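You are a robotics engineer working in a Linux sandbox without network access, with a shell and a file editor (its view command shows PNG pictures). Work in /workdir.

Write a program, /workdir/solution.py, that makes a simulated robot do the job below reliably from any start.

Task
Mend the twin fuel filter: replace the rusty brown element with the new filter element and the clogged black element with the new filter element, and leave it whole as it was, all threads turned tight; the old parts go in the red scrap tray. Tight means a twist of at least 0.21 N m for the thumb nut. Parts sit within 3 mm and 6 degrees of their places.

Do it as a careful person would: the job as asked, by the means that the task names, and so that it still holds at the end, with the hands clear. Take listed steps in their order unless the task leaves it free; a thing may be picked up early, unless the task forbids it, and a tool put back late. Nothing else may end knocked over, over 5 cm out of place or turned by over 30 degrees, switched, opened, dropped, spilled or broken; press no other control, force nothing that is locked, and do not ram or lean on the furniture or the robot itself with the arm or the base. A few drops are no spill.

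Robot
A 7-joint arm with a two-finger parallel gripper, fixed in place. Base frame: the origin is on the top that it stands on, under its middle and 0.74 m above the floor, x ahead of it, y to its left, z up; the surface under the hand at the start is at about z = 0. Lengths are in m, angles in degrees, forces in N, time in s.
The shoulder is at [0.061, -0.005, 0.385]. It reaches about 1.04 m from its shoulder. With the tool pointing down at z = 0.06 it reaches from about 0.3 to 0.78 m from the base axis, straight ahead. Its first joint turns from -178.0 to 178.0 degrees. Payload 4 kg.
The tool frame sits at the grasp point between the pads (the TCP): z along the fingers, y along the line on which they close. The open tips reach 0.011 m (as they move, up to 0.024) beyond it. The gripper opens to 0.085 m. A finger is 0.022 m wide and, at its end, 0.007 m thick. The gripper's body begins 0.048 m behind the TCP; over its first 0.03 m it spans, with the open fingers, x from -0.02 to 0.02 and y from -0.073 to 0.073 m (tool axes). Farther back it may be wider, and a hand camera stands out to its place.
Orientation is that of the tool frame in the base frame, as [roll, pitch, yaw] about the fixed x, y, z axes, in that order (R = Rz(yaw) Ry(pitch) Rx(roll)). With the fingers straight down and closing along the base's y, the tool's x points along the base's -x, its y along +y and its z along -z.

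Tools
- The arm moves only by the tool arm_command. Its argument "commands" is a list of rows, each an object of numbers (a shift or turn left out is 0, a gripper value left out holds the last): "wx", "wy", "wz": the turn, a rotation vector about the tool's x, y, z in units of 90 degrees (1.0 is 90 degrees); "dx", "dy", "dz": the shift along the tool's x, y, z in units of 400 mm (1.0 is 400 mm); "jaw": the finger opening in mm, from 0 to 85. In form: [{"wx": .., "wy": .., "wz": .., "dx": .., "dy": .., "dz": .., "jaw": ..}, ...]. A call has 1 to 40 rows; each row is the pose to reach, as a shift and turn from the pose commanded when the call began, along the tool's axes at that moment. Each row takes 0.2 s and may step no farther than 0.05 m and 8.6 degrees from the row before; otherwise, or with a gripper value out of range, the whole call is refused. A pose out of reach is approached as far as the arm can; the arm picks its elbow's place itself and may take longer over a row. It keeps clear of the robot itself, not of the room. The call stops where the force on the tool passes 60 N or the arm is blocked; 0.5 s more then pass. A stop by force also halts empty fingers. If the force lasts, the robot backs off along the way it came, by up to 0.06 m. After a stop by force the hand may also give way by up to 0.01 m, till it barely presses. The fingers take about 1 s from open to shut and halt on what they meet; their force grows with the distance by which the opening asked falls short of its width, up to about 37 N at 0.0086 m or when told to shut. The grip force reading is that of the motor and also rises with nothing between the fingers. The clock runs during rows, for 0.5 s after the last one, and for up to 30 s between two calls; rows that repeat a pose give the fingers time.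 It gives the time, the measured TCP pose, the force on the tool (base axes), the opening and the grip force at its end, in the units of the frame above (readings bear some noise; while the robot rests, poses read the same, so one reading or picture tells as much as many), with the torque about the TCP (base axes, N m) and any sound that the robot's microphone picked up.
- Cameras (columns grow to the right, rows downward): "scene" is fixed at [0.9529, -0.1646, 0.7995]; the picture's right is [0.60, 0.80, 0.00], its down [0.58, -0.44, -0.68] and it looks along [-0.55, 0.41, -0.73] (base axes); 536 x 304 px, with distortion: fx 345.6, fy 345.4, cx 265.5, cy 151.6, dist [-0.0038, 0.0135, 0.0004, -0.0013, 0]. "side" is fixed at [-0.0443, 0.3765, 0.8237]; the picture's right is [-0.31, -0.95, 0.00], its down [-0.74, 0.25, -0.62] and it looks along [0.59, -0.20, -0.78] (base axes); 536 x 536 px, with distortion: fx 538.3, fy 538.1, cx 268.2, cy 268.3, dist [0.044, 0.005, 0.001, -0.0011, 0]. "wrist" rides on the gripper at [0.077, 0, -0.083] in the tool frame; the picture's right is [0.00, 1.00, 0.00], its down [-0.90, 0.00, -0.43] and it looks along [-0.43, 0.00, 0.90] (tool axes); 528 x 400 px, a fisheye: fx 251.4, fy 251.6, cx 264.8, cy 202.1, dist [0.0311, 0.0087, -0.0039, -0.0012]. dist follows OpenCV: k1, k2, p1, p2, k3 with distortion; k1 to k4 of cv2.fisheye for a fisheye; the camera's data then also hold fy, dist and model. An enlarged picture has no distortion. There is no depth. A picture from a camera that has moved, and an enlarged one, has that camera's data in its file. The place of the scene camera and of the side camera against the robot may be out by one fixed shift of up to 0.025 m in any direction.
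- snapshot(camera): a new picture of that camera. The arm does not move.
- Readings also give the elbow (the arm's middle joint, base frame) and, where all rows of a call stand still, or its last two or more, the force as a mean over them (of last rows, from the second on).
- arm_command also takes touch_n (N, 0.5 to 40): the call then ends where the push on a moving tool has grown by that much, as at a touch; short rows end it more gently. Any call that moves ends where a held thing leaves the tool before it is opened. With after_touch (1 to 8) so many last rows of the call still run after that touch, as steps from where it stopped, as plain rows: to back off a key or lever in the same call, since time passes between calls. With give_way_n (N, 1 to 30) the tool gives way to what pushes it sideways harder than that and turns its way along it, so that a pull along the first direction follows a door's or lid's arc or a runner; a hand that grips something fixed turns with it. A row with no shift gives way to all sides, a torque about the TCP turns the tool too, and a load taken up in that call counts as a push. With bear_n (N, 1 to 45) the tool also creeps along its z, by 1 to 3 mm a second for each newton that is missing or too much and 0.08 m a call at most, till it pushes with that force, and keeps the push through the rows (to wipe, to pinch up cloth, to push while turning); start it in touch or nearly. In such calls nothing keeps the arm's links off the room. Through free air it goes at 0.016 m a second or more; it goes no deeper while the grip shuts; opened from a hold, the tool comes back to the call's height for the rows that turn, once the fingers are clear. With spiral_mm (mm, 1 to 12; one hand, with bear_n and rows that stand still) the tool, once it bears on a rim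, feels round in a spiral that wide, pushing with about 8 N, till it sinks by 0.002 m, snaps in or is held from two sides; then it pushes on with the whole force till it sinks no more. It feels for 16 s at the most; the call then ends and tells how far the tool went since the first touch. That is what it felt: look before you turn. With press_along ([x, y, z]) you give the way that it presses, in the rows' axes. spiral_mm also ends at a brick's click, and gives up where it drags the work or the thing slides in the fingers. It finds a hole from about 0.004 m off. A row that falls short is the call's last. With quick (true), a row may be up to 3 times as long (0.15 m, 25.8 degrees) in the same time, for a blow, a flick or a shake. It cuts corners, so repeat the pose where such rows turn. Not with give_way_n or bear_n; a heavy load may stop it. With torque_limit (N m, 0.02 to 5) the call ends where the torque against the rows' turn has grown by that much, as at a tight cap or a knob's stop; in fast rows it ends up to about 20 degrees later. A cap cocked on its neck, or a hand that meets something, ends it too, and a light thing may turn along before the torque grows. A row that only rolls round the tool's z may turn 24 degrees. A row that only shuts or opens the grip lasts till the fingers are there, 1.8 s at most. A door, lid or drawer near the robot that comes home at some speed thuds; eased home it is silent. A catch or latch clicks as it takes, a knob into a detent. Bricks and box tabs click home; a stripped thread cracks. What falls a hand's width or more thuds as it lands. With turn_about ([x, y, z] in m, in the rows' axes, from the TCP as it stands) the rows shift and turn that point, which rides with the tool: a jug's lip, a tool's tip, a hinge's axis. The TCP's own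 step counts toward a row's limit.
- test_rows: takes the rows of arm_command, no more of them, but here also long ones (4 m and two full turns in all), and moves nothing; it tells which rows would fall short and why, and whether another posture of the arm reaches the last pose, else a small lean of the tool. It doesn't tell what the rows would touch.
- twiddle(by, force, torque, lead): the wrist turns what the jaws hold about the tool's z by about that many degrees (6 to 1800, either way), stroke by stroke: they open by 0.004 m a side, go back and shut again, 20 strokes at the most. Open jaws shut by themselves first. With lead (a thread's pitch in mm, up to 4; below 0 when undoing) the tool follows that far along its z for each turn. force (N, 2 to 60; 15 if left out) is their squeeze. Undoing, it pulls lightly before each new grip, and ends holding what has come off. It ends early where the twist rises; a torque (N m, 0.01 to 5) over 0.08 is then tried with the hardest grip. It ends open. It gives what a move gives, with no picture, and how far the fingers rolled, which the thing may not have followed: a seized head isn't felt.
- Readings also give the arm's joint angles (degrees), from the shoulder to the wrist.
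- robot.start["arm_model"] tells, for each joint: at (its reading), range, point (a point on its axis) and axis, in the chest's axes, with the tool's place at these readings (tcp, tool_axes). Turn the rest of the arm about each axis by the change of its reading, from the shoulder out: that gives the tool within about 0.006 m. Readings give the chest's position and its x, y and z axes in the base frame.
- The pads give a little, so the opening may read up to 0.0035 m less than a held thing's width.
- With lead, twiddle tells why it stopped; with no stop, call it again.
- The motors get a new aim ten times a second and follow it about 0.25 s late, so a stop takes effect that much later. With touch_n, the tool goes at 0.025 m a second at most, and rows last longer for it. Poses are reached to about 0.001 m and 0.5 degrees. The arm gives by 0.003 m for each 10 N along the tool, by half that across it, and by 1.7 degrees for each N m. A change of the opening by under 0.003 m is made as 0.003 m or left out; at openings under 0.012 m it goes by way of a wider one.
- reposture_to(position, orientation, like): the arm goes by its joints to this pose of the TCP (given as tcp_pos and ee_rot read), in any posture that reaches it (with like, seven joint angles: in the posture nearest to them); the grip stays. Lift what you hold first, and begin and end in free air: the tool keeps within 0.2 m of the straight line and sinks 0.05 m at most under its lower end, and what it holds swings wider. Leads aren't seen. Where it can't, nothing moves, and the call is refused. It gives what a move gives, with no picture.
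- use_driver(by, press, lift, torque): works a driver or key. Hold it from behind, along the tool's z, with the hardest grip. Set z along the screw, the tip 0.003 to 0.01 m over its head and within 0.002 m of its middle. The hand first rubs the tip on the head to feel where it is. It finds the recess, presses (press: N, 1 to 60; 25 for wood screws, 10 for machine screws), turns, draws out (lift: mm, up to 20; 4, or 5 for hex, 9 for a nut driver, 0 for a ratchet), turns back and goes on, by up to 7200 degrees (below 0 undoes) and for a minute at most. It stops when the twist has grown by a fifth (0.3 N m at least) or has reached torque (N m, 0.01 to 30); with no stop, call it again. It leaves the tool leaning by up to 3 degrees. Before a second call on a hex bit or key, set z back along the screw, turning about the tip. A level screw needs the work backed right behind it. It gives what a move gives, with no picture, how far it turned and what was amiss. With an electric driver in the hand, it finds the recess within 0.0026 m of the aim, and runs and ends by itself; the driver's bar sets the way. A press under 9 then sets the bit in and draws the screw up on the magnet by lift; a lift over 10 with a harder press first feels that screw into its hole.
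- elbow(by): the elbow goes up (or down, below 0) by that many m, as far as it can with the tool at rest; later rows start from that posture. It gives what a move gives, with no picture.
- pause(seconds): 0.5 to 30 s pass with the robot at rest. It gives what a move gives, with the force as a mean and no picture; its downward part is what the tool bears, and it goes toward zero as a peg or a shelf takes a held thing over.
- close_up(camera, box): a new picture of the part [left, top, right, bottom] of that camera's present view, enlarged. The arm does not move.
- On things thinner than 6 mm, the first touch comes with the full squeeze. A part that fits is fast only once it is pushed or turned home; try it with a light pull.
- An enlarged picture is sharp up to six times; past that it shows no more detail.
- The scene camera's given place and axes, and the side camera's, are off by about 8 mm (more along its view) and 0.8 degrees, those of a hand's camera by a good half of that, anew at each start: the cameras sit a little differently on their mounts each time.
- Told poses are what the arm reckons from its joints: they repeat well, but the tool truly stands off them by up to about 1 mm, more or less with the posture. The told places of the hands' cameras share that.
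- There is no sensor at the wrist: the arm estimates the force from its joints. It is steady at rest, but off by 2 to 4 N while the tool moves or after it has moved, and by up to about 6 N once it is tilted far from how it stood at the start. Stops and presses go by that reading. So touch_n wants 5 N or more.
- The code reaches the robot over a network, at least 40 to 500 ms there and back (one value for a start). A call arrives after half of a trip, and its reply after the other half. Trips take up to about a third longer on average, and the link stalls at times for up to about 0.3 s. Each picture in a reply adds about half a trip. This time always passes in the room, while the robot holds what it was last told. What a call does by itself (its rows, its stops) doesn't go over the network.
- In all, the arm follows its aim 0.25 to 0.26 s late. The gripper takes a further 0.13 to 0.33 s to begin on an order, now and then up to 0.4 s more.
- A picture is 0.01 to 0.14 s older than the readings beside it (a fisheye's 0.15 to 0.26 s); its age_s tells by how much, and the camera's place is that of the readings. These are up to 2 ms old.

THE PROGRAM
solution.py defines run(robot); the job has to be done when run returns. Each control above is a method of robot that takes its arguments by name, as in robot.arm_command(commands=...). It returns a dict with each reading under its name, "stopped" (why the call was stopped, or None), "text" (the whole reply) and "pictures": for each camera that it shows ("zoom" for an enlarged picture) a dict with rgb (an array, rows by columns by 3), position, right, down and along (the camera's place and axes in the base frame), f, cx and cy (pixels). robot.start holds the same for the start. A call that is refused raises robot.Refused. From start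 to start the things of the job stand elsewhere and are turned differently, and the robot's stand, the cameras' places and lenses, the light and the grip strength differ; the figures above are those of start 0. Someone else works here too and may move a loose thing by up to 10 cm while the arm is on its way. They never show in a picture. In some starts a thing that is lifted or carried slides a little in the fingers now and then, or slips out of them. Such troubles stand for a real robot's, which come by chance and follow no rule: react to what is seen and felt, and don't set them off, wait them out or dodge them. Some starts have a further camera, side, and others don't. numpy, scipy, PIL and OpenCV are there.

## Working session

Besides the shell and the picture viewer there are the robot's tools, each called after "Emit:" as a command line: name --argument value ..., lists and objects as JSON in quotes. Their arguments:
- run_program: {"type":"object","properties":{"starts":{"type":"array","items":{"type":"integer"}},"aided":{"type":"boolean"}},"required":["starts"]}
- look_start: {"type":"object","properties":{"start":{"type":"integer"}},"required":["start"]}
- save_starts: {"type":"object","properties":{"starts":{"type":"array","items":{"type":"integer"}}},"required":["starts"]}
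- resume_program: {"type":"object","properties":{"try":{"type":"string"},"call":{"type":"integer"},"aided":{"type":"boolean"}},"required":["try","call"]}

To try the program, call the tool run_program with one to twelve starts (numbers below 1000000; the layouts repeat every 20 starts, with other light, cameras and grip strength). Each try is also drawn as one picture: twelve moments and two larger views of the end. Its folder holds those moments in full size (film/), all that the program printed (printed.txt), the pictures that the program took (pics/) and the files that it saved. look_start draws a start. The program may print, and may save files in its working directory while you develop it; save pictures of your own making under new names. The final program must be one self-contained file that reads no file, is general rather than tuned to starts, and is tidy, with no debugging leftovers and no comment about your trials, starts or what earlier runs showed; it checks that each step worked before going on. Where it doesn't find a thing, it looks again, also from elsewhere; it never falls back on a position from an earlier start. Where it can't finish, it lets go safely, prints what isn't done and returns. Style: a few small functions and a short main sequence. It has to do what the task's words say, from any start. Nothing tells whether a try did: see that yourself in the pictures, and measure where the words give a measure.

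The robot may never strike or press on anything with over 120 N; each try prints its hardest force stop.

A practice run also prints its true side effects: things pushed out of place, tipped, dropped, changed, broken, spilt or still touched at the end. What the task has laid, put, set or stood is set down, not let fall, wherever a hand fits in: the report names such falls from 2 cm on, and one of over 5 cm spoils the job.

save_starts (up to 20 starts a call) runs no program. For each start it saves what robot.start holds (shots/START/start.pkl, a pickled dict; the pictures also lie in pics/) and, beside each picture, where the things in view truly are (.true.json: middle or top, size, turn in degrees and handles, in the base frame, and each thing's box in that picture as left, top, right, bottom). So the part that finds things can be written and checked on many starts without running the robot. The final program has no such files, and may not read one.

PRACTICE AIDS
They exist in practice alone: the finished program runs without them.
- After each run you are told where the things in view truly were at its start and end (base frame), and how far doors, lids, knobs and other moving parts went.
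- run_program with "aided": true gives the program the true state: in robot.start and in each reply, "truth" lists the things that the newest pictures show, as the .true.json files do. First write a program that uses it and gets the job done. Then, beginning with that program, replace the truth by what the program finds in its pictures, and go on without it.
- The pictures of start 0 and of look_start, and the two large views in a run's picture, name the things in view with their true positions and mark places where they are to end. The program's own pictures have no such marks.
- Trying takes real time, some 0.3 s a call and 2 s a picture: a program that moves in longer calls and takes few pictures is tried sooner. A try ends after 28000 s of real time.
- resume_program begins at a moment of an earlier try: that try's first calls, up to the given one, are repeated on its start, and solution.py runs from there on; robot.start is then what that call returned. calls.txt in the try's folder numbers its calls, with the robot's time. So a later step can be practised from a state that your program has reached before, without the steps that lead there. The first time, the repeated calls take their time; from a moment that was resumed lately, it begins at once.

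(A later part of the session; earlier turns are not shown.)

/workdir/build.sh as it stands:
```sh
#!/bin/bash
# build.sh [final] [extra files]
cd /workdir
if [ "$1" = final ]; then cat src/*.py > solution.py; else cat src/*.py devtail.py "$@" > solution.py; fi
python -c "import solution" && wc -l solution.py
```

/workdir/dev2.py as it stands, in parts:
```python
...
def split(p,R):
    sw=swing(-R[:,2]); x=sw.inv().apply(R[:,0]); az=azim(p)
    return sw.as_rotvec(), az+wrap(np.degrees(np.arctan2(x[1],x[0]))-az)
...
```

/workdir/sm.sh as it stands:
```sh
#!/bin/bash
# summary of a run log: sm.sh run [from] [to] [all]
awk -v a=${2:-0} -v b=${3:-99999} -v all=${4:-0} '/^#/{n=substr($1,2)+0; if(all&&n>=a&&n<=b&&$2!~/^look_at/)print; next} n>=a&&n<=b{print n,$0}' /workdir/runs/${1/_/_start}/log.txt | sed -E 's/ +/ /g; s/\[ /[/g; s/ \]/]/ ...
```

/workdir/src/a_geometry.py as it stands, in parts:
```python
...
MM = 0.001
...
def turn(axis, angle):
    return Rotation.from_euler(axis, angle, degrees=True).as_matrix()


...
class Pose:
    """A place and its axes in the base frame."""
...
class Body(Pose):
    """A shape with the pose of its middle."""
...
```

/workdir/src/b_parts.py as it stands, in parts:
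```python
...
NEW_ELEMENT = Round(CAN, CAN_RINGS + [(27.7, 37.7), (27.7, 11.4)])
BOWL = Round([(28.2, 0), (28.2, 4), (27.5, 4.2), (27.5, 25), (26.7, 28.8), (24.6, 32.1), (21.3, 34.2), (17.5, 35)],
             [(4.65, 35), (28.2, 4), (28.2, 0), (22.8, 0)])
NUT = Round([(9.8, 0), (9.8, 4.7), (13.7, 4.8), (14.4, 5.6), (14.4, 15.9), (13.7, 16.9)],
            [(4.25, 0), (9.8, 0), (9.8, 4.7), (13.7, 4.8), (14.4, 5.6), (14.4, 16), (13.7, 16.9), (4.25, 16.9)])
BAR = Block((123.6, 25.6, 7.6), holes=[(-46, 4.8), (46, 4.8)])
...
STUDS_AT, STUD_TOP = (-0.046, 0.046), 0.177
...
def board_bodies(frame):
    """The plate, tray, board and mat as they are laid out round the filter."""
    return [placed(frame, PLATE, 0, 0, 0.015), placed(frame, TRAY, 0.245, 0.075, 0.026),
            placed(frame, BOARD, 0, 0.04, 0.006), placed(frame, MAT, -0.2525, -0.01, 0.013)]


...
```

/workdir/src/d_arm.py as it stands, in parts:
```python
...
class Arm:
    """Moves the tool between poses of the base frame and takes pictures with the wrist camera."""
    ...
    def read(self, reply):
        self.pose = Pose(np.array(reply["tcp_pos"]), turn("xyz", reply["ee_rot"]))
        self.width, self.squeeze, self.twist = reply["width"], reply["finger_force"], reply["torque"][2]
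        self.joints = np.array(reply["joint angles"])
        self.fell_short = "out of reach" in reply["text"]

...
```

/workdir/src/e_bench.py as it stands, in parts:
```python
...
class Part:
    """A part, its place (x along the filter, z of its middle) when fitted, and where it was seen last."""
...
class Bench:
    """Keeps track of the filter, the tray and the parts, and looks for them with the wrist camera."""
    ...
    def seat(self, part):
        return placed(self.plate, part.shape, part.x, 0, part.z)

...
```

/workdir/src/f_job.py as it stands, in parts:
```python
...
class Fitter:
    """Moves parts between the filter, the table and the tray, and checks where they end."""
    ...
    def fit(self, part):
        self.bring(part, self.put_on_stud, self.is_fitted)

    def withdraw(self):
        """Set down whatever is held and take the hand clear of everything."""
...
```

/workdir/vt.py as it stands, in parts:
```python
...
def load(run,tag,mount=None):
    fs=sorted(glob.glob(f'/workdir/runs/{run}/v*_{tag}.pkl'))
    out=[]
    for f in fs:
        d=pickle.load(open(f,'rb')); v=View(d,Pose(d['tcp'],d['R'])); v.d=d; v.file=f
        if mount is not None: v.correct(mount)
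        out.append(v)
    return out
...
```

```bash
cd /workdir && cat > t27.py <<'EOF'
import sys,re,pickle,numpy as np
d=f'runs/{sys.argv[1].replace("_","_start")}'
L=open(d+'/log.txt').read().split('\n')
on=False;k=0
for l in L:
    if l.startswith('== tighten'): k+=1; on=k==int(sys.argv[2])
    if on and l.startswith('#') and ('roll' in l or 'look_at' in l):
        n=int(l.split()[0][1:]); r=pickle.load(open(f'{d}/c{n:04d}.pkl','rb'))
        ts=[t for t in r.get('truth',[]) if 'nut' in t['name']]
        print(n,l.split()[1][:28],r.get('ee_rot',[0,0,0])[2],r.get('torque',[0,0,0])[2],round(r.get('width',0)*1000,1),[(np.round(np.array(t['centre'])*1000,2).tolist(),t['yaw']) for t in ts])
EOF
timeout 100 python t27.py 021_16 2 | cut -c1-200; python - <<'EOF'
import pickle
r=pickle.load(open('/workdir/runs/021_start16/c0500.pkl','rb'))
print(r.keys()); print([t for t in r['truth'] if 'nut' in t['name']])
EOF
```

```text
427 look_at<inspect<confirm 0 0 0 [([452.0, -92.0, 167.0], 23.0), ([608.0, -312.0, 21.0], 88.0)]
430 look_at<inspect<grasp 0 0 0 [([452.0, -92.0, 167.0], 23.0), ([608.0, -312.0, 21.0], 88.0)]
435 look_at<look_in_hand<put_on_ 0 0 0 [([452.0, -92.0, 167.0], 23.0), ([467.0, -118.0, 208.0], 78.0)]
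436 look_at<follow_filter<put_on 0 0 0 [([452.0, -92.0, 167.0], 23.0), ([467.0, -118.0, 207.0], 78.0)]
444 look_at<follow_filter<put_on 0 0 0 [([452.0, -92.0, 167.0], 23.0), ([517.0, -158.0, 175.0], 78.0)]
446 look_at<inspect<confirm 0 0 0 [([452.0, -92.0, 167.0], 23.0), ([517.0, -158.0, 175.0], 78.0)]
449 look_at<inspect<grasp 0 0 0 [([452.0, -92.0, 167.0], 23.0), ([517.0, -158.0, 175.0], 78.0)]
453 roll<regrip 126.2 0.17 38.8 [([452.0, -92.0, 167.0], 23.0), ([517.0, -158.0, 175.0], 78.0)]
455 roll<tighten -164.2 0.22 28.0 [([452.0, -92.0, 167.0], 23.0), ([517.0, -158.0, 174.0], 149.0)]
457 roll<regrip 126.2 0.15 39.2 [([452.0, -92.0, 167.0], 23.0), ([517.0, -158.0, 174.0], 149.0)]
459 roll<tighten -163.8 0.14 28.8 [([452.0, -92.0, 167.0], 23.0), ([517.0, -157.0, 173.0], -142.0)]
461 roll<regrip 126.2 0.12 38.8 [([452.0, -92.0, 167.0], 23.0), ([517.0, -157.0, 173.0], -142.0)]
463 roll<tighten -164.1 0.18 28.8 [([452.0, -92.0, 167.0], 23.0), ([517.0, -157.0, 172.0], -71.0)]
465 roll<regrip 126.3 0.15 38.8 [([452.0, -92.0, 167.0], 23.0), ([517.0, -157.0, 172.0], -72.0)]
467 roll<tighten -164.2 0.12 28.0 [([452.0, -92.0, 167.0], 23.0), ([517.0, -157.0, 171.0], -1.0)]
469 roll<regrip 126.1 0.12 39.2 [([452.0, -92.0, 167.0], 23.0), ([517.0, -157.0, 171.0], 0.0)]
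471 roll<tighten -164.4 0.13 28.8 [([452.0, -92.0, 167.0], 23.0), ([517.0, -157.0, 170.0], 68.0)]
473 roll<regrip 126.7 0.16 38.8 [([452.0, -92.0, 167.0], 23.0), ([517.0, -157.0, 170.0], 68.0)]
475 roll<tighten -164.0 0.13 28.8 [([452.0, -92.0, 167.0], 23.0), ([517.0, -157.0, 169.0], 139.0)]
477 roll<regrip 126.4 0.14 38.8 [([452.0, -92.0, 167.0], 23.0), ([517.0, -157.0, 169.0], 139.0)]
479 roll<tighten -163.8 0.18 28.0 [([452.0, -92.0, 167.0], 23.0), ([517.0, -157.0, 168.0], -150.0)]
481 roll<turn_tight 126.5 0.1 39.2 [([452.0, -92.0, 167.0], 23.0), ([517.0, -157.0, 168.0], -150.0)]
482 roll<feel_round 123.8 0.12 39.2 [([452.0, -92.0, 167.0], 23.0), ([517.0, -157.0, 168.0], -150.0)]
483 roll<feel_round 121.4 0.11 39.2 [([452.0, -92.0, 167.0], 23.0), ([517.0, -157.0, 168.0], -150.0)]
484 roll<feel_round 118.6 0.07 39.2 [([452.0, -92.0, 167.0], 23.0), ([517.0, -157.0, 168.0], -150.0)]
485 roll<feel_round 116.3 0.13 39.2 [([452.0, -92.0, 167.0], 23.0), ([517.0, -157.0, 168.0], -150.0)]
486 roll<feel_round 113.9 0.19 39.2 [([452.0, -92.0, 167.0], 23.0), ([517.0, -157.0, 168.0], -150.0)]
487 roll<feel_round 111.4 0.17 39.2 [([452.0, -92.0, 167.0], 23.0), ([517.0, -157.0, 168.0], -150.0)]
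488 roll<feel_round 109.0 0.1 39.2 [([452.0, -92.0, 167.0], 23.0), ([517.0, -157.0, 168.0], -150.0)]
489 roll<feel_round 106.5 0.1 39.2 [([452.0, -92.0, 167.0], 23.0), ([517.0, -157.0, 168.0], -150.0)]
491 roll<feel_round 96.2 0.18 28.0 [([452.0, -92.0, 167.0], 23.0), ([517.0, -157.0, 168.0], -161.0)]
492 roll<feel_round 86.4 0.15 28.0 [([452.0, -92.0, 167.0], 23.0), ([517.0, -157.0, 168.0], -170.0)]
493 roll<feel_round 76.4 0.22 28.0 [([452.0, -92.0, 167.0], 23.0), ([517.0, -157.0, 168.0], 180.0)]
494 roll<feel_round 66.3 0.08 28.0 [([452.0, -92.0, 167.0], 23.0), ([517.0, -157.0, 168.0], 170.0)]
495 roll<feel_round 56.4 0.07 28.0 [([452.0, -92.0, 167.0], 23.0), ([517.0, -157.0, 168.0], 160.0)]
496 roll<feel_round 46.3 0.07 28.0 [([452.0, -92.0, 167.0], 23.0), ([517.0, -157.0, 168.0], 150.0)]
497 roll<feel_round 36.3 0.24 28.0 [([452.0, -92.0, 167.0], 23.0), ([517.0, -157.0, 168.0], 140.0)]
498 roll<feel_round 26.3 0.05 28.0 [([452.0, -92.0, 167.0], 23.0), ([517.0, -157.0, 168.0], 130.0)]
499 roll<feel_round 16.3 0.02 28.0 [([452.0, -92.0, 167.0], 23.0), ([517.0, -157.0, 168.0], 120.0)]
500 roll<feel_round 6.3 0.13 28.0 [([452.0, -92.0, 167.0], 23.0), ([517.0, -157.0, 168.0], 110.0)]
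501 roll<feel_round -3.7 0.11 28.0 [([452.0, -92.0, 167.0], 23.0), ([517.0, -157.0, 168.0], 100.0)]
502 roll<feel_round -13.7 0.28 28.0 [([452.0, -92.0, 167.0], 23.0), ([517.0, -157.0, 168.0], 90.0)]
503 roll<feel_round -23.4 0.19 28.0 [([452.0, -92.0, 167.0], 23.0), ([517.0, -157.0, 167.0], 80.0)]
504 roll<feel_round -32.8 0.39 28.0 [([452.0, -92.0, 167.0], 23.0), ([517.0, -157.0, 167.0], 73.0)]
505 roll<feel_round -43.0 0.48 28.8 [([452.0, -92.0, 167.0], 23.0), ([517.0, -157.0, 167.0], 69.0)]
506 roll<feel_round -53.5 0.18 28.8 [([452.0, -92.0, 167.0], 23.0), ([517.0, -157.0, 167.0], 69.0)]
507 roll<feel_round -63.6 0.13 28.4 [([452.0, -92.0, 167.0], 23.0), ([517.0, -157.0, 167.0], 69.0)]
508 roll<feel_round -72.8 0.55 28.4 [([452.0, -92.0, 167.0], 23.0), ([517.0, -157.0, 167.0], 69.0)]
509 roll<feel_round -83.2 0.43 28.8 [([452.0, -92.0, 167.0], 23.0), ([517.0, -157.0, 167.0], 68.0)]
510 roll<feel_round -93.8 0.05 28.4 [([452.0, -92.0, 167.0], 23.0), ([517.0, -157.0, 167.0], 69.0)]
511 roll<feel_round -102.5 0.56 28.4 [([452.0, -92.0, 167.0], 23.0), ([517.0, -157.0, 167.0], 68.0)]
514 look_at<follow_filter<tighte 0 0 0 [([452.0, -92.0, 167.0], 23.0), ([517.0, -157.0, 167.0], 68.0)]
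516 look_at<inspect<confirm 0 0 0 [([452.0, -92.0, 167.0], 23.0), ([517.0, -157.0, 167.0], 68.0)]
518 look_at<overlook<find_flat 0 0 0 [([452.0, -92.0, 167.0], 23.0), ([517.0, -157.0, 167.0], 68.0)]
520 look_at<inspect<confirm 0 0 0 [([452.0, -92.0, 167.0], 23.0), ([517.0, -157.0, 167.0], 68.0)]
522 look_at<overlook<find_flat 0 0 0 [([452.0, -92.0, 167.0], 23.0), ([517.0, -157.0, 167.0], 68.0)]
524 look_at<inspect<confirm 0 0 0 [([452.0, -92.0, 167.0], 23.0), ([517.0, -157.0, 167.0], 68.0)]
dict_keys(['stopped', 'text', 'clock', 'tcp_pos', 'ee_rot', 'wrist_force', 'torque', 'width', 'finger_force', 'joint angles', 'elbow', "joints allow a turn about the tool's z of", 'chest position', 'chest axes', 'truth', 'pictures', '_name'])
[{'name': 'thumb nut', 'centre': [0.452, -0.092, 0.167], 'size': [0.029, 0.029, 0.017], 'yaw': 23.0, 'tilt': 0, 'foot_top_z': [0.159, 0.176]}, {'name': 'thumb nut', 'centre': [0.517, -0.157, 0.168], 'size': [0.029, 0.029, 0.017], 'yaw': 110.0, 'tilt': 0, 'foot_top_z': [0.159, 0.176]}]
```

```bash
cd /workdir && ls x_*.py; grep -n "calibrate ->" runs/020_start58/log.txt | cut -c1-200; ./sm.sh 020_58 338 350 1 220; sed -n 344,348p runs/020_start58/calls.txt | cut -c1-150
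```

```text
x_drop.py
x_notight.py
x_short.py
16:    calibrate -> True [ 1.5  0.8 10. ] [-0.2 -0.6  0.2] [479.9 255.4  15. ] tilt 0.0 yaw -0.0 ERR [ -0.1   0.4 -80. ] T tilt 0 yaw 0.0
#338 go<release 2 715.1s p[479.9 230.7 334.9] r[179.4,-0.1,-7.1] F[0.6 -0.3 -1.7] T-0.08 w43.5 q-60,-65
338 == search clamp bar
#339 go<search 1 715.9s p[480.3 230.7 299.4] r[179.3,0.0,-7.1] F[0.7 -0.7 0.] T0.14 w43.5 q-59,-67
#340 grip<search 1 717.3s p[480.2 230.3 300.1] r[179.3,-0.1,-7.1] F[0.9 0.5 -0.6] T0.02 w85.3 q-59,-67
#341 go<over_the_top 7 719.3s p[510.4 204.6 299.6] r[-179.9,0.0,-41.2] F[-0.6 -1.6 -0.7] T0.02 w85.3 q-50,-91
342 cands 0.85 [502.3 185.6 11.8] t0.0 y5.0; 0.59 [480.2 185.6 11.8] t0.0 y5.0; 0.51 [534.6 188.1 11.7] t0.0 y0.0; 0.29 [502.3 225.4 155.5] t0.0 y-30.0;
343 search BAR 0.72 [503.6 184.9 15.6] t3.6 y2.6 d[1.3 -0.6 3.9] ERR [-0.4 0.9 -0.4] T t180 y3.0
#344 go<over_the_top 12 732.3s p[503.5 184.9 220.] r[179.9,0.0,22.8] F[1.8 -0.3 -0.9] T0.06 w43.2 q-61,-40
345 locate BAR 0.65 [504.1 184.3 15.4] t0.0 y2.6 d[0.5 -0.6 -0.2] ERR [0.1 0.3 -0.6] T t180 y3.0
#346 go<over_the_top 17 738.2s p[525.4 161.8 96.4] r[179.9,25.0,-51.7] F[1.7 0.2 -0.6] T0.17 w0.0 q-47,-79
#347 go<touch 2 {'touch_n': 6} 741.4s p[512.2 177.4 45.7] r[179.9,24.8,-51.8] F[1.2 -0.8 -0.1] T-0.02 w0.0 q-44,-80 stopped in row 2: the force on the tool changed by as much as was asked; the commanded pose now lies on 
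#348 go<touch 1 {'touch_n': 15} 743.2s p[516.3 148. 45.4] r[-180.0,24.8,-51.8] F[0.5 1.1 -1.1] T0.07 w0.0 q-43,-77
#349 go<draw_out 2 744.1s p[532.1 128.1 100.9] r[-180.0,24.7,-51.7] F[1. -0.2 -0.9] T-0.21 w0.0 q-46,-75
#350 go<over_the_top 18 748.9s p[470.9 162.4 92.9] r[-179.7,-24.9,2.0] F[0.7 -1.1 -1.6] T0.31 w43.2 q-38,-136
344 732.3 s arm_command
345 732.4 s close_up
346 738.2 s arm_command
347 741.4 s arm_command
348 743.2 s arm_command
```

```bash
cd /workdir && cat > x_resume.py <<'EOF'
# dev only: take the state from the truth and go on with the bar
def _run(robot):
    sides = list(zip(("first", "second"), STUDS_AT))
    nuts = [Part(f"{side} thumb nut", NUT, x, 0.1675) for side, x in sides]
    bar = Part("clamp bar", BAR, 0, 0.155)
    bowls = [Part(f"{side} bowl", BOWL, x, 0.134) for side, x in sides]
    new = [Part(f"{side} new element", NEW_ELEMENT, x, 0.094) for side, x in sides]
    now = robot.r.pause(seconds=0.5)
    robot.start = _pk.load(open('/workdir/runs/020_start58/c0000.pkl', 'rb'))
    arm = Arm(robot); arm.read(now); arm.mount = np.r_[np.array([1.5, 0.8, 10]) * MM, np.radians([-0.2, -0.6, 0.2])]
    bench = Bench(arm, [*nuts, bar, *bowls, *new]); fitter = Fitter(arm, bench)
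    bench.plate, bench.tray, bench.board, _ = board_bodies(Pose(np.array([0.48, 0.2554, 0.015]), np.eye(3)))
    for p in bowls + new: p.body = bench.seat(p)
    bar.body = Body(np.array([0.5041, 0.1843, 0.0154]), turn('z', 2.6), BAR)
    fitter.fit(bar)
    fitter.withdraw()
EOF
./build.sh x_resume.py
```

```text
1447 solution.py
```

Emit:
resume_program --try "020_start58" --call 344 --aided true

```text
start 58: the program ran to its end; ended at 784 s after 29 calls; force stops 0; side effects: none; picture: runs/022_start58/film.png
truly, at the start (base frame, m): clamp bar middle [0.48, 0.255, 0.155], turned 0.0 degrees; new filter element middle [0.457, 0.405, 0.042], turned 129.0 degrees; filter bowl middle [0.434, 0.255, 0.134], turned 0.0 degrees; new filter element middle [0.321, 0.296, 0.044], turned 74.0 degrees; filter bowl middle [0.526, 0.255, 0.134], turned 0.0 degrees; thumb nut middle [0.434, 0.255, 0.167], turned 0.0 degrees; thumb nut middle [0.526, 0.255, 0.167], turned 0.0 degrees; rusty brown element middle [0.434, 0.255, 0.094], turned 0.0 degrees; clogged black element middle [0.526, 0.255, 0.094], turned 0.0 degrees; scrap top [0.725, 0.33, 0.016], turned 0.0 degrees
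truly, at the end (base frame, m): clamp bar middle [0.479, 0.255, 0.155], turned 0.0 degrees; new filter element middle [0.526, 0.255, 0.094], turned -110.0 degrees; filter bowl middle [0.434, 0.255, 0.134], turned -90.0 degrees; new filter element middle [0.434, 0.255, 0.094], turned 123.0 degrees; filter bowl middle [0.526, 0.255, 0.134], turned 45.0 degrees; thumb nut middle [0.641, 0.211, 0.021], turned 80.0 degrees; thumb nut middle [0.7, 0.21, 0.021], turned 145.0 degrees; rusty brown element middle [0.667, 0.354, 0.046], turned 75.0 degrees; clogged black element middle [0.71, 0.308, 0.046], turned -14.0 degrees; scrap top [0.725, 0.33, 0.016], turned 0.0 degrees; twin filter head middle [0.48, 0.255, 0.095], turned 0.0 degrees; filter board middle [0.48, 0.295, 0.007], turned 0.0 degrees; red scrap tray middle [0.725, 0.33, 0.026], turned 0.0 degrees; leaflet middle [0.543, 0.606, 0.133], turned 6.0 degrees
```

```bash
cd /workdir && ./sm.sh 022_58 0 40 1 170; cat x_short.py
```

```text
 == fit clamp bar
#1 go<travel 1 734.2s p[503.4 183.7 219.6] r[-180.0,-0.1,22.7] F[0.1 -0.5 -0.9] T0.03 w43.2 q-61,-40
2 confirm BAR 0.65 [503.6 183.4 14.7] t0.0 y2.6 d[-0.5 -0.9 -0.7] ERR [-0.4 -0.6 -1.3] T t180 y3.0
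2 == draw_out clamp bar
#3 go<travel 17 739.7s p[526.7 161.7 95.] r[179.8,25.1,-52.3] F[-0.2 0. -1.6] T-0.06 w0.0 q-46,-79
#4 go<touch 2 {'touch_n': 6} 742.8s p[513.2 176.8 45.6] r[179.7,25.0,-51.9] F[1. -0.9 -0.1] T0.16 w0.0 q-43,-79 stopped in row 2: the force on the tool changed by as much
#5 bear<draw_out 15 {'bear_n': 7,'press_along': [0.4226182617406995,-0.00474539479305805,0.9062953635937504]} 746.4s p[509.9 146.8 40.7] r[179.8,25.0,-51.9] F[2.2 0. 0.7]
#6 go<draw_out 2 747.5s p[525.2 126.8 95.6] r[179.8,25.0,-51.9] F[0.8 0. -1.7] T-0.18 w0.0 q-44,-74
#7 go<travel 17 752.3s p[501.9 162.8 96.7] r[179.9,-0.2,2.3] F[0.2 -0.3 -1.8] T-0.04 w43.2 q-46,-64
8 confirm BAR 0.67 [502.1 148.9 10.8] t30.2 y-0.0 d[1.2 -13.6 -3.9] ERR [0.1 -0.1 0.8] T t149 y0.0
#9 go<travel 14 757.0s p[501.5 108.4 80.8] r[-149.5,-0.4,-0.1] F[0. -1. -1.3] T-0.02 w43.2 q-57,-31
#10 go<touch 2 {'touch_n': 8} 760.2s p[501.5 136.4 31.9] r[-150.1,-0.3,-0.1] F[-0.4 -2.3 0.3] T-0.03 w43.2 q-50,-35 stopped in row 2: the force on the tool changed by as 
11 grasp BAR 0.55 [502.5 148.1 10.7] t30.2 y-0.4 d[0.4 -0.8 -0.1] ERR [0.5 -0.9 0.7] T t149 y0.0
#12 go<touch 1 {'touch_n': 8} 762.7s p[502.4 136. 31.4] r[-149.8,-0.3,-0.1] F[-2.6 -4.7 3.8] T-0.15 w43.5 q-50,-34
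#13 grip<grasp 1 765.1s p[502.8 136.8 29.7] r[-149.9,-0.2,-0.1] F[1. -2.3 0.9] T-0.06 w26.0 q-50,-34
#14 go<take 4 766.5s p[501.9 137.2 89.] r[-149.5,-0.5,-0.1] F[1. -1. -3.8] T-0.04 w26.0 q-55,-34
#15 go<travel 10 769.2s p[420. 255.7 225.7] r[179.5,0.1,0.2] F[0.7 -1.3 -2.8] T-0.09 w26.0 q-50,-69
16 H:put_on_stud BAR 0.50 [419.3 255.3 203.1] t0.4 y-0.0 d[-0.3 -0.2 -0.4] ERR [0.3 0.3 1.1] T t180 y0.0
17 follow_filter 0.51 [479.3 255.2 15.] t0.0 y-0.3 ERR [-0.7 0.2 -80.] T t0 y0.0
#18 go<put_on_stud 2 772.2s p[480.9 254.1 217.7] r[-179.8,0.2,-0.3] F[0.9 -1. -2.1] T0.06 w26.0 q-49,-63
#19 go<settle 1 773.0s p[479.3 256.3 206.1] r[179.7,0.3,0.2] F[0. -0.9 -2.9] T0.19 w26.0 q-48,-63
#20 go<settle 1 773.8s p[480.4 255.6 207.] r[179.7,0.3,-0.3] F[0.6 0.2 -3.2] T0.15 w26.0 q-48,-63
#21 go<touch 1 {'touch_n': 6} 776.0s p[480.6 255.5 177.7] r[179.8,0.2,-0.3] F[0.3 -0.6 -1.8] T-0.01 w26.0 q-45,-65 stopped in row 1: the force on the tool changed by as m
#22 grip<release 1 777.2s p[480.6 255.5 177.6] r[179.8,0.2,-0.3] F[0.3 -0.5 -1.] T-0.04 w43.5 q-45,-65
#23 go<release 2 778.2s p[480.1 256. 238.5] r[-180.0,0.2,-0.2] F[-0.2 -0.2 -1.5] T-0.16 w43.5 q-48,-61
24 follow_filter 0.48 [479.9 254.4 15.] t0.0 y-0.1 ERR [-0.1 -0.6 -80.] T t0 y0.0
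#25 go<travel 1 780.2s p[480. 254.7 236.9] r[179.9,0.1,-0.6] F[1.6 -0.2 -2.2] T-0.09 w43.5 q-48,-61
26 confirm BAR 0.50 [480. 255.6 157.4] t0.0 y-0.3 d[0.2 0.4 2.3] ERR [1. 0.6 2.4] T t180 y0.0
#27 grip<withdraw 1 782.5s p[479.9 254.5 235.9] r[179.9,0.2,-0.6] F[1.3 0.2 -2.5] T-0.05 w61.5 q-48,-61
#28 go<withdraw 3 783.8s p[480.2 255.1 360.8] r[180.0,0.1,-0.6] F[1.3 -1.7 -2.9] T-0.06 w61.5 q-54,-56
28 END
def _stop(self, part): raise Trouble('dev stop')
Fitter.take_off=_stop
```

```bash
cd /workdir && ./build.sh final && grep -n "truth\|open(\|pickle\|DEV" solution.py; python -m pyflakes solution.py 2>&1 | head
```

```text
1355 solution.py
python3.13: No module named pyflakes
```

Emit:
run_program --starts '[101,102,104,105,106,107,109,112,113,114,115,119]'

```text
start 101: the program ran to its end; ended at 1170 s after 563 calls; force stops 0; side effects: none; picture: runs/023_start101/film.png
truly, at the start (base frame, m): clamp bar middle [0.48, 0.205, 0.155], turned 0.0 degrees; new filter element middle [0.222, 0.25, 0.044], turned 70.0 degrees; filter bowl middle [0.434, 0.205, 0.134], turned 0.0 degrees; new filter element middle [0.225, 0.377, 0.042], turned -89.0 degrees; filter bowl middle [0.526, 0.205, 0.134], turned 0.0 degrees; thumb nut middle [0.434, 0.205, 0.167], turned 0.0 degrees; thumb nut middle [0.526, 0.205, 0.167], turned 0.0 degrees; rusty brown element middle [0.434, 0.205, 0.094], turned 0.0 degrees; clogged black element middle [0.526, 0.205, 0.094], turned 0.0 degrees; scrap top [0.725, 0.28, 0.016], turned 0.0 degrees; twin filter head middle [0.48, 0.205, 0.095], turned 0.0 degrees; filter board middle [0.48, 0.245, 0.007], turned 0.0 degrees
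truly, at the end (base frame, m): clamp bar middle [0.479, 0.204, 0.155], turned -1.0 degrees; new filter element middle [0.433, 0.205, 0.094], turned 85.0 degrees; filter bowl middle [0.433, 0.205, 0.133], turned 13.0 degrees; new filter element middle [0.526, 0.204, 0.094], turned -89.0 degrees; filter bowl middle [0.525, 0.204, 0.133], turned -1.0 degrees; thumb nut middle [0.434, 0.205, 0.167], turned 62.0 degrees; thumb nut middle [0.526, 0.204, 0.167], turned 107.0 degrees; rusty brown element middle [0.667, 0.303, 0.046], turned 75.0 degrees; clogged black element middle [0.712, 0.255, 0.046], turned -15.0 degrees; scrap top [0.725, 0.28, 0.016], turned 0.0 degrees; red scrap tray middle [0.725, 0.28, 0.026], turned 0.0 degrees; twin filter head middle [0.48, 0.204, 0.095], turned 0.0 degrees; leaflet middle [0.489, 0.519, 0.133], turned -2.0 degrees; filter board middle [0.48, 0.245, 0.007], turned 0.0 degrees

start 102: the program ran to its end; ended at 993 s after 508 calls; force stops 0; side effects: none; picture: runs/023_start102/film.png
truly, at the start (base frame, m): clamp bar middle [0.484, -0.124, 0.155], turned -45.0 degrees; new filter element middle [0.315, 0.18, 0.042], turned 132.0 degrees; filter bowl middle [0.452, -0.091, 0.134], turned -45.0 degrees; new filter element middle [0.449, 0.108, 0.042], turned -57.0 degrees; filter bowl middle [0.517, -0.156, 0.134], turned -45.0 degrees; thumb nut middle [0.452, -0.091, 0.167], turned -45.0 degrees; thumb nut middle [0.517, -0.156, 0.167], turned -45.0 degrees; rusty brown element middle [0.452, -0.091, 0.094], turned -45.0 degrees; clogged black element middle [0.517, -0.156, 0.094], turned -45.0 degrees; scrap top [0.711, -0.244, 0.016], turned -45.0 degrees; twin filter head middle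 [0.484, -0.124, 0.095], turned -45.0 degrees; filter board middle [0.513, -0.096, 0.007], turned -45.0 degrees; leaflet middle [0.759, 0.127, 0.133], turned -44.0 degrees
truly, at the end (base frame, m): clamp bar middle [0.485, -0.124, 0.155], turned -45.0 degrees; new filter element middle [0.453, -0.091, 0.094], turned 117.0 degrees; filter bowl middle [0.452, -0.091, 0.133], turned -46.0 degrees; new filter element middle [0.518, -0.156, 0.094], turned -118.0 degrees; filter bowl middle [0.518, -0.156, 0.133], turned -46.0 degrees; thumb nut middle [0.452, -0.091, 0.167], turned -7.0 degrees; thumb nut middle [0.517, -0.156, 0.167], turned -1.0 degrees; rusty brown element middle [0.685, -0.183, 0.046], turned 30.0 degrees; clogged black element middle [0.686, -0.25, 0.046], turned 1.0 degrees; scrap top [0.711, -0.244, 0.016], turned -45.0 degrees; red scrap tray middle [0.711, -0.244, 0.026], turned -45.0 degrees; twin filter head middle [0.485, -0.124, 0.095], turned -45.0 degrees; filter board middle [0.513, -0.096, 0.007], turned -45.0 degrees; leaflet middle [0.759, 0.127, 0.133], turned -44.0 degrees

start 104: the program ran to its end; ended at 1117 s after 513 calls; force stops 0; side effects: none; picture: runs/023_start104/film.png
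truly, at the start (base frame, m): clamp bar middle [0.43, 0.205, 0.155], turned 0.0 degrees; new filter element middle [0.268, 0.349, 0.042], turned 135.0 degrees; filter bowl middle [0.384, 0.205, 0.134], turned 0.0 degrees; new filter element middle [0.25, 0.25, 0.044], turned 176.0 degrees; filter bowl middle [0.476, 0.205, 0.134], turned 0.0 degrees; thumb nut middle [0.384, 0.205, 0.167], turned 0.0 degrees; thumb nut middle [0.476, 0.205, 0.167], turned 0.0 degrees; rusty brown element middle [0.384, 0.205, 0.094], turned 0.0 degrees; clogged black element middle [0.476, 0.205, 0.094], turned 0.0 degrees; scrap top [0.675, 0.28, 0.016], turned 0.0 degrees; leaflet middle [0.448, 0.543, 0.133], turned -9.0 degrees
truly, at the end (base frame, m): clamp bar middle [0.429, 0.206, 0.155], turned 0.0 degrees; new filter element middle [0.476, 0.206, 0.094], turned 135.0 degrees; filter bowl middle [0.384, 0.205, 0.133], turned 0.0 degrees; new filter element middle [0.383, 0.205, 0.094], turned -170.0 degrees; filter bowl middle [0.475, 0.206, 0.133], turned 1.0 degrees; thumb nut middle [0.384, 0.205, 0.167], turned 56.0 degrees; thumb nut middle [0.476, 0.206, 0.167], turned 66.0 degrees; rusty brown element middle [0.621, 0.305, 0.046], turned 75.0 degrees; clogged black element middle [0.662, 0.259, 0.046], turned -60.0 degrees; scrap top [0.675, 0.281, 0.016], turned 0.0 degrees; red scrap tray middle [0.675, 0.281, 0.026], turned 0.0 degrees; twin filter head middle [0.43, 0.205, 0.095], turned 0.0 degrees; filter board middle [0.43, 0.245, 0.007], turned 0.0 degrees; leaflet middle [0.448, 0.543, 0.133], turned -9.0 degrees

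start 105: the program ran to its end; ended at 1033 s after 504 calls; force stops 0; side effects: none; picture: runs/023_start105/film.png
truly, at the start (base frame, m): clamp bar middle [0.484, -0.124, 0.155], turned -45.0 degrees; new filter element middle [0.491, 0.108, 0.042], turned 171.0 degrees; filter bowl middle [0.452, -0.091, 0.134], turned -45.0 degrees; new filter element middle [0.552, -0.017, 0.042], turned 88.0 degrees; filter bowl middle [0.517, -0.156, 0.134], turned -45.0 degrees; thumb nut middle [0.452, -0.091, 0.167], turned -45.0 degrees; thumb nut middle [0.517, -0.156, 0.167], turned -45.0 degrees; rusty brown element middle [0.452, -0.091, 0.094], turned -45.0 degrees; clogged black element middle [0.517, -0.156, 0.094], turned -45.0 degrees; scrap top [0.711, -0.244, 0.016], turned -45.0 degrees; twin filter head middle [0.484, -0.124, 0.095], turned -45.0 degrees; filter board middle [0.513, -0.095, 0.007], turned -45.0 degrees
truly, at the end (base frame, m): clamp bar middle [0.483, -0.123, 0.155], turned -45.0 degrees; new filter element middle [0.515, -0.155, 0.094], turned 157.0 degrees; filter bowl middle [0.45, -0.09, 0.133], turned -45.0 degrees; new filter element middle [0.451, -0.09, 0.094], turned -167.0 degrees; filter bowl middle [0.516, -0.155, 0.133], turned -46.0 degrees; thumb nut middle [0.451, -0.091, 0.167], turned 25.0 degrees; thumb nut middle [0.516, -0.156, 0.167], turned 65.0 degrees; rusty brown element middle [0.686, -0.187, 0.046], turned 30.0 degrees; clogged black element middle [0.738, -0.264, 0.046], turned -1.0 degrees; scrap top [0.71, -0.244, 0.016], turned -45.0 degrees; red scrap tray middle [0.71, -0.244, 0.026], turned -45.0 degrees; twin filter head middle [0.483, -0.123, 0.095], turned -45.0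 degrees; filter board middle [0.512, -0.095, 0.007], turned -45.0 degrees

start 106: the program ran to its end; ended at 1001 s after 501 calls; force stops 0; side effects: none; picture: runs/023_start106/film.png
truly, at the start (base frame, m): clamp bar middle [0.48, 0.205, 0.155], turned 0.0 degrees; new filter element middle [0.243, 0.246, 0.044], turned -80.0 degrees; filter bowl middle [0.434, 0.205, 0.134], turned 0.0 degrees; new filter element middle [0.327, 0.258, 0.044], turned 100.0 degrees; filter bowl middle [0.526, 0.205, 0.134], turned 0.0 degrees; thumb nut middle [0.434, 0.205, 0.167], turned 0.0 degrees; thumb nut middle [0.526, 0.205, 0.167], turned 0.0 degrees; rusty brown element middle [0.434, 0.205, 0.094], turned 0.0 degrees; clogged black element middle [0.526, 0.205, 0.094], turned 0.0 degrees; scrap top [0.725, 0.28, 0.016], turned 0.0 degrees; twin filter head middle [0.48, 0.205, 0.095], turned 0.0 degrees; filter board middle [0.48, 0.245, 0.007], turned 0.0 degrees; leaflet middle [0.506, 0.547, 0.133], turned 2.0 degrees; red scrap tray middle [0.725, 0.28, 0.026], turned 0.0 degrees
truly, at the end (base frame, m): clamp bar middle [0.48, 0.205, 0.155], turned 0.0 degrees; new filter element middle [0.526, 0.205, 0.094], turned 160.0 degrees; filter bowl middle [0.434, 0.205, 0.133], turned -1.0 degrees; new filter element middle [0.433, 0.206, 0.094], turned 131.0 degrees; filter bowl middle [0.526, 0.206, 0.133], turned -1.0 degrees; thumb nut middle [0.434, 0.205, 0.167], turned 37.0 degrees; thumb nut middle [0.526, 0.205, 0.167], turned 67.0 degrees; rusty brown element middle [0.668, 0.303, 0.046], turned 75.0 degrees; clogged black element middle [0.711, 0.257, 0.046], turned -15.0 degrees; scrap top [0.725, 0.28, 0.016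], turned 0.0 degrees; red scrap tray middle [0.725, 0.28, 0.026], turned 0.0 degrees; twin filter head middle [0.48, 0.205, 0.095], turned 0.0 degrees; filter board middle [0.48, 0.245, 0.007], turned 0.0 degrees; leaflet middle [0.506, 0.547, 0.133], turned 2.0 degrees

start 107: the program ran to its end; ended at 1052 s after 494 calls; force stops 0; side effects: none; picture: runs/023_start107/film.png
truly, at the start (base frame, m): clamp bar middle [0.38, 0.255, 0.155], turned 0.0 degrees; new filter element middle [0.272, 0.408, 0.042], turned 10.0 degrees; filter bowl middle [0.334, 0.255, 0.134], turned 0.0 degrees; new filter element middle [0.146, 0.299, 0.044], turned 37.0 degrees; filter bowl middle [0.426, 0.255, 0.134], turned 0.0 degrees; thumb nut middle [0.334, 0.255, 0.167], turned 0.0 degrees; thumb nut middle [0.426, 0.255, 0.167], turned 0.0 degrees; rusty brown element middle [0.334, 0.255, 0.094], turned 0.0 degrees; clogged black element middle [0.426, 0.255, 0.094], turned 0.0 degrees; scrap top [0.625, 0.33, 0.016], turned 0.0 degrees
truly, at the end (base frame, m): clamp bar middle [0.381, 0.254, 0.155], turned 0.0 degrees; new filter element middle [0.335, 0.254, 0.094], turned 70.0 degrees; filter bowl middle [0.334, 0.254, 0.133], turned 0.0 degrees; new filter element middle [0.426, 0.255, 0.094], turned 52.0 degrees; filter bowl middle [0.427, 0.255, 0.133], turned 0.0 degrees; thumb nut middle [0.334, 0.254, 0.167], turned 6.0 degrees; thumb nut middle [0.426, 0.254, 0.167], turned 85.0 degrees; rusty brown element middle [0.57, 0.353, 0.046], turned 75.0 degrees; clogged black element middle [0.612, 0.308, 0.046], turned 45.0 degrees; scrap top [0.625, 0.33, 0.016], turned 0.0 degrees; red scrap tray middle [0.625, 0.33, 0.026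], turned 0.0 degrees; twin filter head middle [0.38, 0.254, 0.095], turned 0.0 degrees; leaflet middle [0.483, 0.581, 0.133], turned 6.0 degrees; filter board middle [0.38, 0.295, 0.007], turned 0.0 degrees

start 109: the program ran to its end; ended at 1169 s after 524 calls; force stops 0; side effects: none; picture: runs/023_start109/film.png
truly, at the start (base frame, m): clamp bar middle [0.48, 0.205, 0.155], turned 0.0 degrees; new filter element middle [0.538, 0.309, 0.042], turned 154.0 degrees; filter bowl middle [0.434, 0.205, 0.134], turned 0.0 degrees; new filter element middle [0.269, 0.231, 0.044], turned 39.0 degrees; filter bowl middle [0.526, 0.205, 0.134], turned 0.0 degrees; thumb nut middle [0.434, 0.205, 0.167], turned 0.0 degrees; thumb nut middle [0.526, 0.205, 0.167], turned 0.0 degrees; rusty brown element middle [0.434, 0.205, 0.094], turned 0.0 degrees; clogged black element middle [0.526, 0.205, 0.094], turned 0.0 degrees; scrap top [0.725, 0.28, 0.016], turned 0.0 degrees
truly, at the end (base frame, m): clamp bar middle [0.48, 0.207, 0.155], turned -1.0 degrees; new filter element middle [0.526, 0.205, 0.094], turned 92.0 degrees; filter bowl middle [0.434, 0.208, 0.133], turned -2.0 degrees; new filter element middle [0.434, 0.208, 0.094], turned 65.0 degrees; filter bowl middle [0.526, 0.205, 0.133], turned -2.0 degrees; thumb nut middle [0.434, 0.208, 0.167], turned 48.0 degrees; thumb nut middle [0.526, 0.206, 0.167], turned 70.0 degrees; rusty brown element middle [0.667, 0.302, 0.046], turned 75.0 degrees; clogged black element middle [0.713, 0.256, 0.046], turned -15.0 degrees; scrap top [0.725, 0.28, 0.016], turned 0.0 degrees; red scrap tray middle [0.725, 0.28, 0.026], turned 0.0 degrees; twin filter head middle [0.48,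 0.207, 0.095], turned -1.0 degrees; filter board middle [0.48, 0.245, 0.007], turned 0.0 degrees

start 112: the program ran to its end; ended at 1124 s after 522 calls; force stops 0; side effects: none; picture: runs/023_start112/film.png
truly, at the start (base frame, m): clamp bar middle [0.48, 0.255, 0.155], turned 0.0 degrees; new filter element middle [0.414, 0.405, 0.042], turned -173.0 degrees; filter bowl middle [0.434, 0.255, 0.134], turned 0.0 degrees; new filter element middle [0.256, 0.265, 0.044], turned 163.0 degrees; filter bowl middle [0.526, 0.255, 0.134], turned 0.0 degrees; thumb nut middle [0.434, 0.255, 0.167], turned 0.0 degrees; thumb nut middle [0.526, 0.255, 0.167], turned 0.0 degrees; rusty brown element middle [0.434, 0.255, 0.094], turned 0.0 degrees; clogged black element middle [0.526, 0.255, 0.094], turned 0.0 degrees; scrap top [0.725, 0.33, 0.016], turned 0.0 degrees; twin filter head middle [0.48, 0.255, 0.095], turned 0.0 degrees; filter board middle [0.48, 0.295, 0.007], turned 0.0 degrees; leaflet middle [0.49, 0.571, 0.133], turned 6.0 degrees
truly, at the end (base frame, m): clamp bar middle [0.48, 0.256, 0.155], turned 0.0 degrees; new filter element middle [0.433, 0.256, 0.094], turned 176.0 degrees; filter bowl middle [0.432, 0.256, 0.133], turned -4.0 degrees; new filter element middle [0.525, 0.255, 0.094], turned 43.0 degrees; filter bowl middle [0.525, 0.255, 0.133], turned -4.0 degrees; thumb nut middle [0.433, 0.255, 0.167], turned 62.0 degrees; thumb nut middle [0.525, 0.255, 0.167], turned 74.0 degrees; rusty brown element middle [0.667, 0.353, 0.046], turned 74.0 degrees; clogged black element middle [0.709, 0.308, 0.046], turned -15.0 degrees; scrap top [0.725, 0.33, 0.016], turned 0.0 degrees; red scrap tray middle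 [0.725, 0.33, 0.026], turned 0.0 degrees; twin filter head middle [0.479, 0.255, 0.095], turned 0.0 degrees; leaflet middle [0.49, 0.571, 0.133], turned 6.0 degrees; filter board middle [0.48, 0.295, 0.007], turned 0.0 degrees

start 113: the program ran to its end; ended at 706 s after 342 calls; force stops 0; side effects: none; picture: runs/023_start113/film.png
truly, at the start (base frame, m): clamp bar middle [0.484, -0.124, 0.155], turned -45.0 degrees; new filter element middle [0.399, 0.081, 0.043], turned 41.0 degrees; filter bowl middle [0.452, -0.091, 0.134], turned -45.0 degrees; new filter element middle [0.347, -0.036, 0.044], turned -108.0 degrees; filter bowl middle [0.517, -0.156, 0.133], turned -45.0 degrees; thumb nut middle [0.452, -0.091, 0.167], turned -45.0 degrees; thumb nut middle [0.517, -0.156, 0.167], turned -45.0 degrees; rusty brown element middle [0.452, -0.091, 0.094], turned -45.0 degrees; clogged black element middle [0.517, -0.156, 0.094], turned -45.0 degrees; scrap top [0.711, -0.244, 0.016], turned -45.0 degrees; twin filter head middle [0.484, -0.124, 0.095], turned -45.0 degrees; filter board middle [0.513, -0.096, 0.007], turned -45.0 degrees
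truly, at the end (base frame, m): clamp bar middle [0.485, -0.365, 0.004], turned -75.0 degrees; new filter element middle [0.399, 0.08, 0.043], turned 41.0 degrees; filter bowl middle [0.336, -0.202, 0.018], turned -75.0 degrees; new filter element middle [0.347, -0.036, 0.044], turned -108.0 degrees; filter bowl middle [0.406, -0.271, 0.018], turned -61.0 degrees; thumb nut middle [0.565, -0.269, 0.021], turned 35.0 degrees; thumb nut middle [0.607, -0.311, 0.021], turned 85.0 degrees; rusty brown element middle [0.731, -0.217, 0.046], turned 34.0 degrees; clogged black element middle [0.525, -0.512, 0.03], turned 117.0 degrees; scrap top [0.712, -0.243, 0.016], turned -45.0 degrees
Stopped, as there is no free place for the second old element. Not done: scrap the second old element; lay ready the first thumb nut; lay ready the second thumb nut; lay ready the clamp bar; lay ready the first bowl; lay ready the second bowl; fit the first new element; fit the second new element; fit the first bowl; fit the second bowl; fit the clamp bar; tighten the first thumb nut; tighten the second thumb nut; check on the first old element; check on the second old element

start 114: the program ran to its end; ended at 1012 s after 516 calls; force stops 0; side effects: none; picture: runs/023_start114/film.png
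truly, at the start (base frame, m): clamp bar middle [0.43, 0.205, 0.155], turned 0.0 degrees; new filter element middle [0.208, 0.26, 0.044], turned -48.0 degrees; filter bowl middle [0.384, 0.205, 0.134], turned 0.0 degrees; new filter element middle [0.108, 0.348, 0.042], turned -19.0 degrees; filter bowl middle [0.476, 0.205, 0.134], turned 0.0 degrees; thumb nut middle [0.384, 0.205, 0.167], turned 0.0 degrees; thumb nut middle [0.476, 0.205, 0.167], turned 0.0 degrees; rusty brown element middle [0.384, 0.205, 0.094], turned 0.0 degrees; clogged black element middle [0.476, 0.205, 0.094], turned 0.0 degrees; scrap top [0.675, 0.28, 0.016], turned 0.0 degrees; twin filter head middle [0.43, 0.205, 0.095], turned 0.0 degrees; filter board middle [0.43, 0.245, 0.007], turned 0.0 degrees; leaflet middle [0.487, 0.549, 0.133], turned -8.0 degrees
truly, at the end (base frame, m): clamp bar middle [0.429, 0.204, 0.155], turned -1.0 degrees; new filter element middle [0.383, 0.205, 0.094], turned -48.0 degrees; filter bowl middle [0.384, 0.205, 0.133], turned 0.0 degrees; new filter element middle [0.475, 0.204, 0.094], turned -79.0 degrees; filter bowl middle [0.475, 0.204, 0.133], turned -1.0 degrees; thumb nut middle [0.383, 0.205, 0.167], turned 52.0 degrees; thumb nut middle [0.475, 0.204, 0.167], turned 74.0 degrees; rusty brown element middle [0.62, 0.303, 0.046], turned 75.0 degrees; clogged black element middle [0.663, 0.257, 0.046], turned -60.0 degrees; scrap top [0.675, 0.28, 0.016], turned 0.0 degrees; red scrap tray middle [0.675, 0.28, 0.026], turned 0.0 degrees; twin filter head middle [0.429, 0.204, 0.095], turned 0.0 degrees; leaflet middle [0.487, 0.549, 0.133], turned -8.0 degrees; filter board middle [0.43, 0.245, 0.007], turned 0.0 degrees

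start 115: the program ran to its end; ended at 1033 s after 536 calls; force stops 0; side effects: none; picture: runs/023_start115/film.png
truly, at the start (base frame, m): clamp bar middle [0.48, 0.205, 0.155], turned 0.0 degrees; new filter element middle [0.278, 0.372, 0.042], turned 17.0 degrees; filter bowl middle [0.434, 0.205, 0.134], turned 0.0 degrees; new filter element middle [0.312, 0.258, 0.044], turned 12.0 degrees; filter bowl middle [0.526, 0.205, 0.134], turned 0.0 degrees; thumb nut middle [0.434, 0.205, 0.167], turned 0.0 degrees; thumb nut middle [0.526, 0.205, 0.167], turned 0.0 degrees; rusty brown element middle [0.434, 0.205, 0.094], turned 0.0 degrees; clogged black element middle [0.526, 0.205, 0.094], turned 0.0 degrees; scrap top [0.725, 0.28, 0.016], turned 0.0 degrees; twin filter head middle [0.48, 0.205, 0.095], turned 0.0 degrees
truly, at the end (base frame, m): clamp bar middle [0.48, 0.204, 0.155], turned 0.0 degrees; new filter element middle [0.527, 0.204, 0.094], turned -47.0 degrees; filter bowl middle [0.434, 0.204, 0.133], turned -5.0 degrees; new filter element middle [0.434, 0.204, 0.094], turned 42.0 degrees; filter bowl middle [0.527, 0.204, 0.133], turned 0.0 degrees; thumb nut middle [0.435, 0.204, 0.167], turned 50.0 degrees; thumb nut middle [0.527, 0.204, 0.167], turned 4.0 degrees; rusty brown element middle [0.669, 0.302, 0.046], turned 75.0 degrees; clogged black element middle [0.711, 0.255, 0.046], turned -15.0 degrees; scrap top [0.725, 0.28, 0.016], turned 0.0 degrees; red scrap tray middle [0.725, 0.28, 0.026], turned 0.0 degrees; twin filter head middle [0.481, 0.204, 0.095], turned 0.0 degrees; filter board middle [0.48, 0.245, 0.007], turned 0.0 degrees; leaflet middle [0.57, 0.571, 0.133], turned 3.0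 degrees

start 119: the program ran to its end; ended at 1101 s after 497 calls; force stops 0; side effects: none; picture: runs/023_start119/film.png
truly, at the start (base frame, m): clamp bar middle [0.43, 0.255, 0.155], turned 0.0 degrees; new filter element middle [0.383, 0.424, 0.042], turned 54.0 degrees; filter bowl middle [0.384, 0.255, 0.134], turned 0.0 degrees; new filter element middle [0.178, 0.285, 0.044], turned -93.0 degrees; filter bowl middle [0.476, 0.255, 0.134], turned 0.0 degrees; thumb nut middle [0.384, 0.255, 0.167], turned 0.0 degrees; thumb nut middle [0.476, 0.255, 0.167], turned 0.0 degrees; rusty brown element middle [0.384, 0.255, 0.094], turned 0.0 degrees; clogged black element middle [0.476, 0.255, 0.094], turned 0.0 degrees; scrap top [0.675, 0.33, 0.016], turned 0.0 degrees; twin filter head middle [0.43, 0.255, 0.095], turned 0.0 degrees; filter board middle [0.43, 0.295, 0.007], turned 0.0 degrees
truly, at the end (base frame, m): clamp bar middle [0.429, 0.254, 0.155], turned 0.0 degrees; new filter element middle [0.476, 0.255, 0.094], turned 53.0 degrees; filter bowl middle [0.384, 0.254, 0.133], turned -1.0 degrees; new filter element middle [0.384, 0.254, 0.094], turned -95.0 degrees; filter bowl middle [0.476, 0.255, 0.133], turned 0.0 degrees; thumb nut middle [0.384, 0.254, 0.167], turned 40.0 degrees; thumb nut middle [0.476, 0.254, 0.167], turned 85.0 degrees; rusty brown element middle [0.668, 0.32, 0.046], turned 87.0 degrees; clogged black element middle [0.621, 0.354, 0.046], turned 61.0 degrees; scrap top [0.679, 0.33, 0.016], turned 0.0 degrees; red scrap tray middle [0.679, 0.33, 0.026], turned 0.0 degrees; twin filter head middle [0.43, 0.254, 0.095], turned 0.0 degrees; leaflet middle [0.477, 0.598, 0.133],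 turned 0.0 degrees; filter board middle [0.43, 0.295, 0.007], turned 0.0 degrees
```

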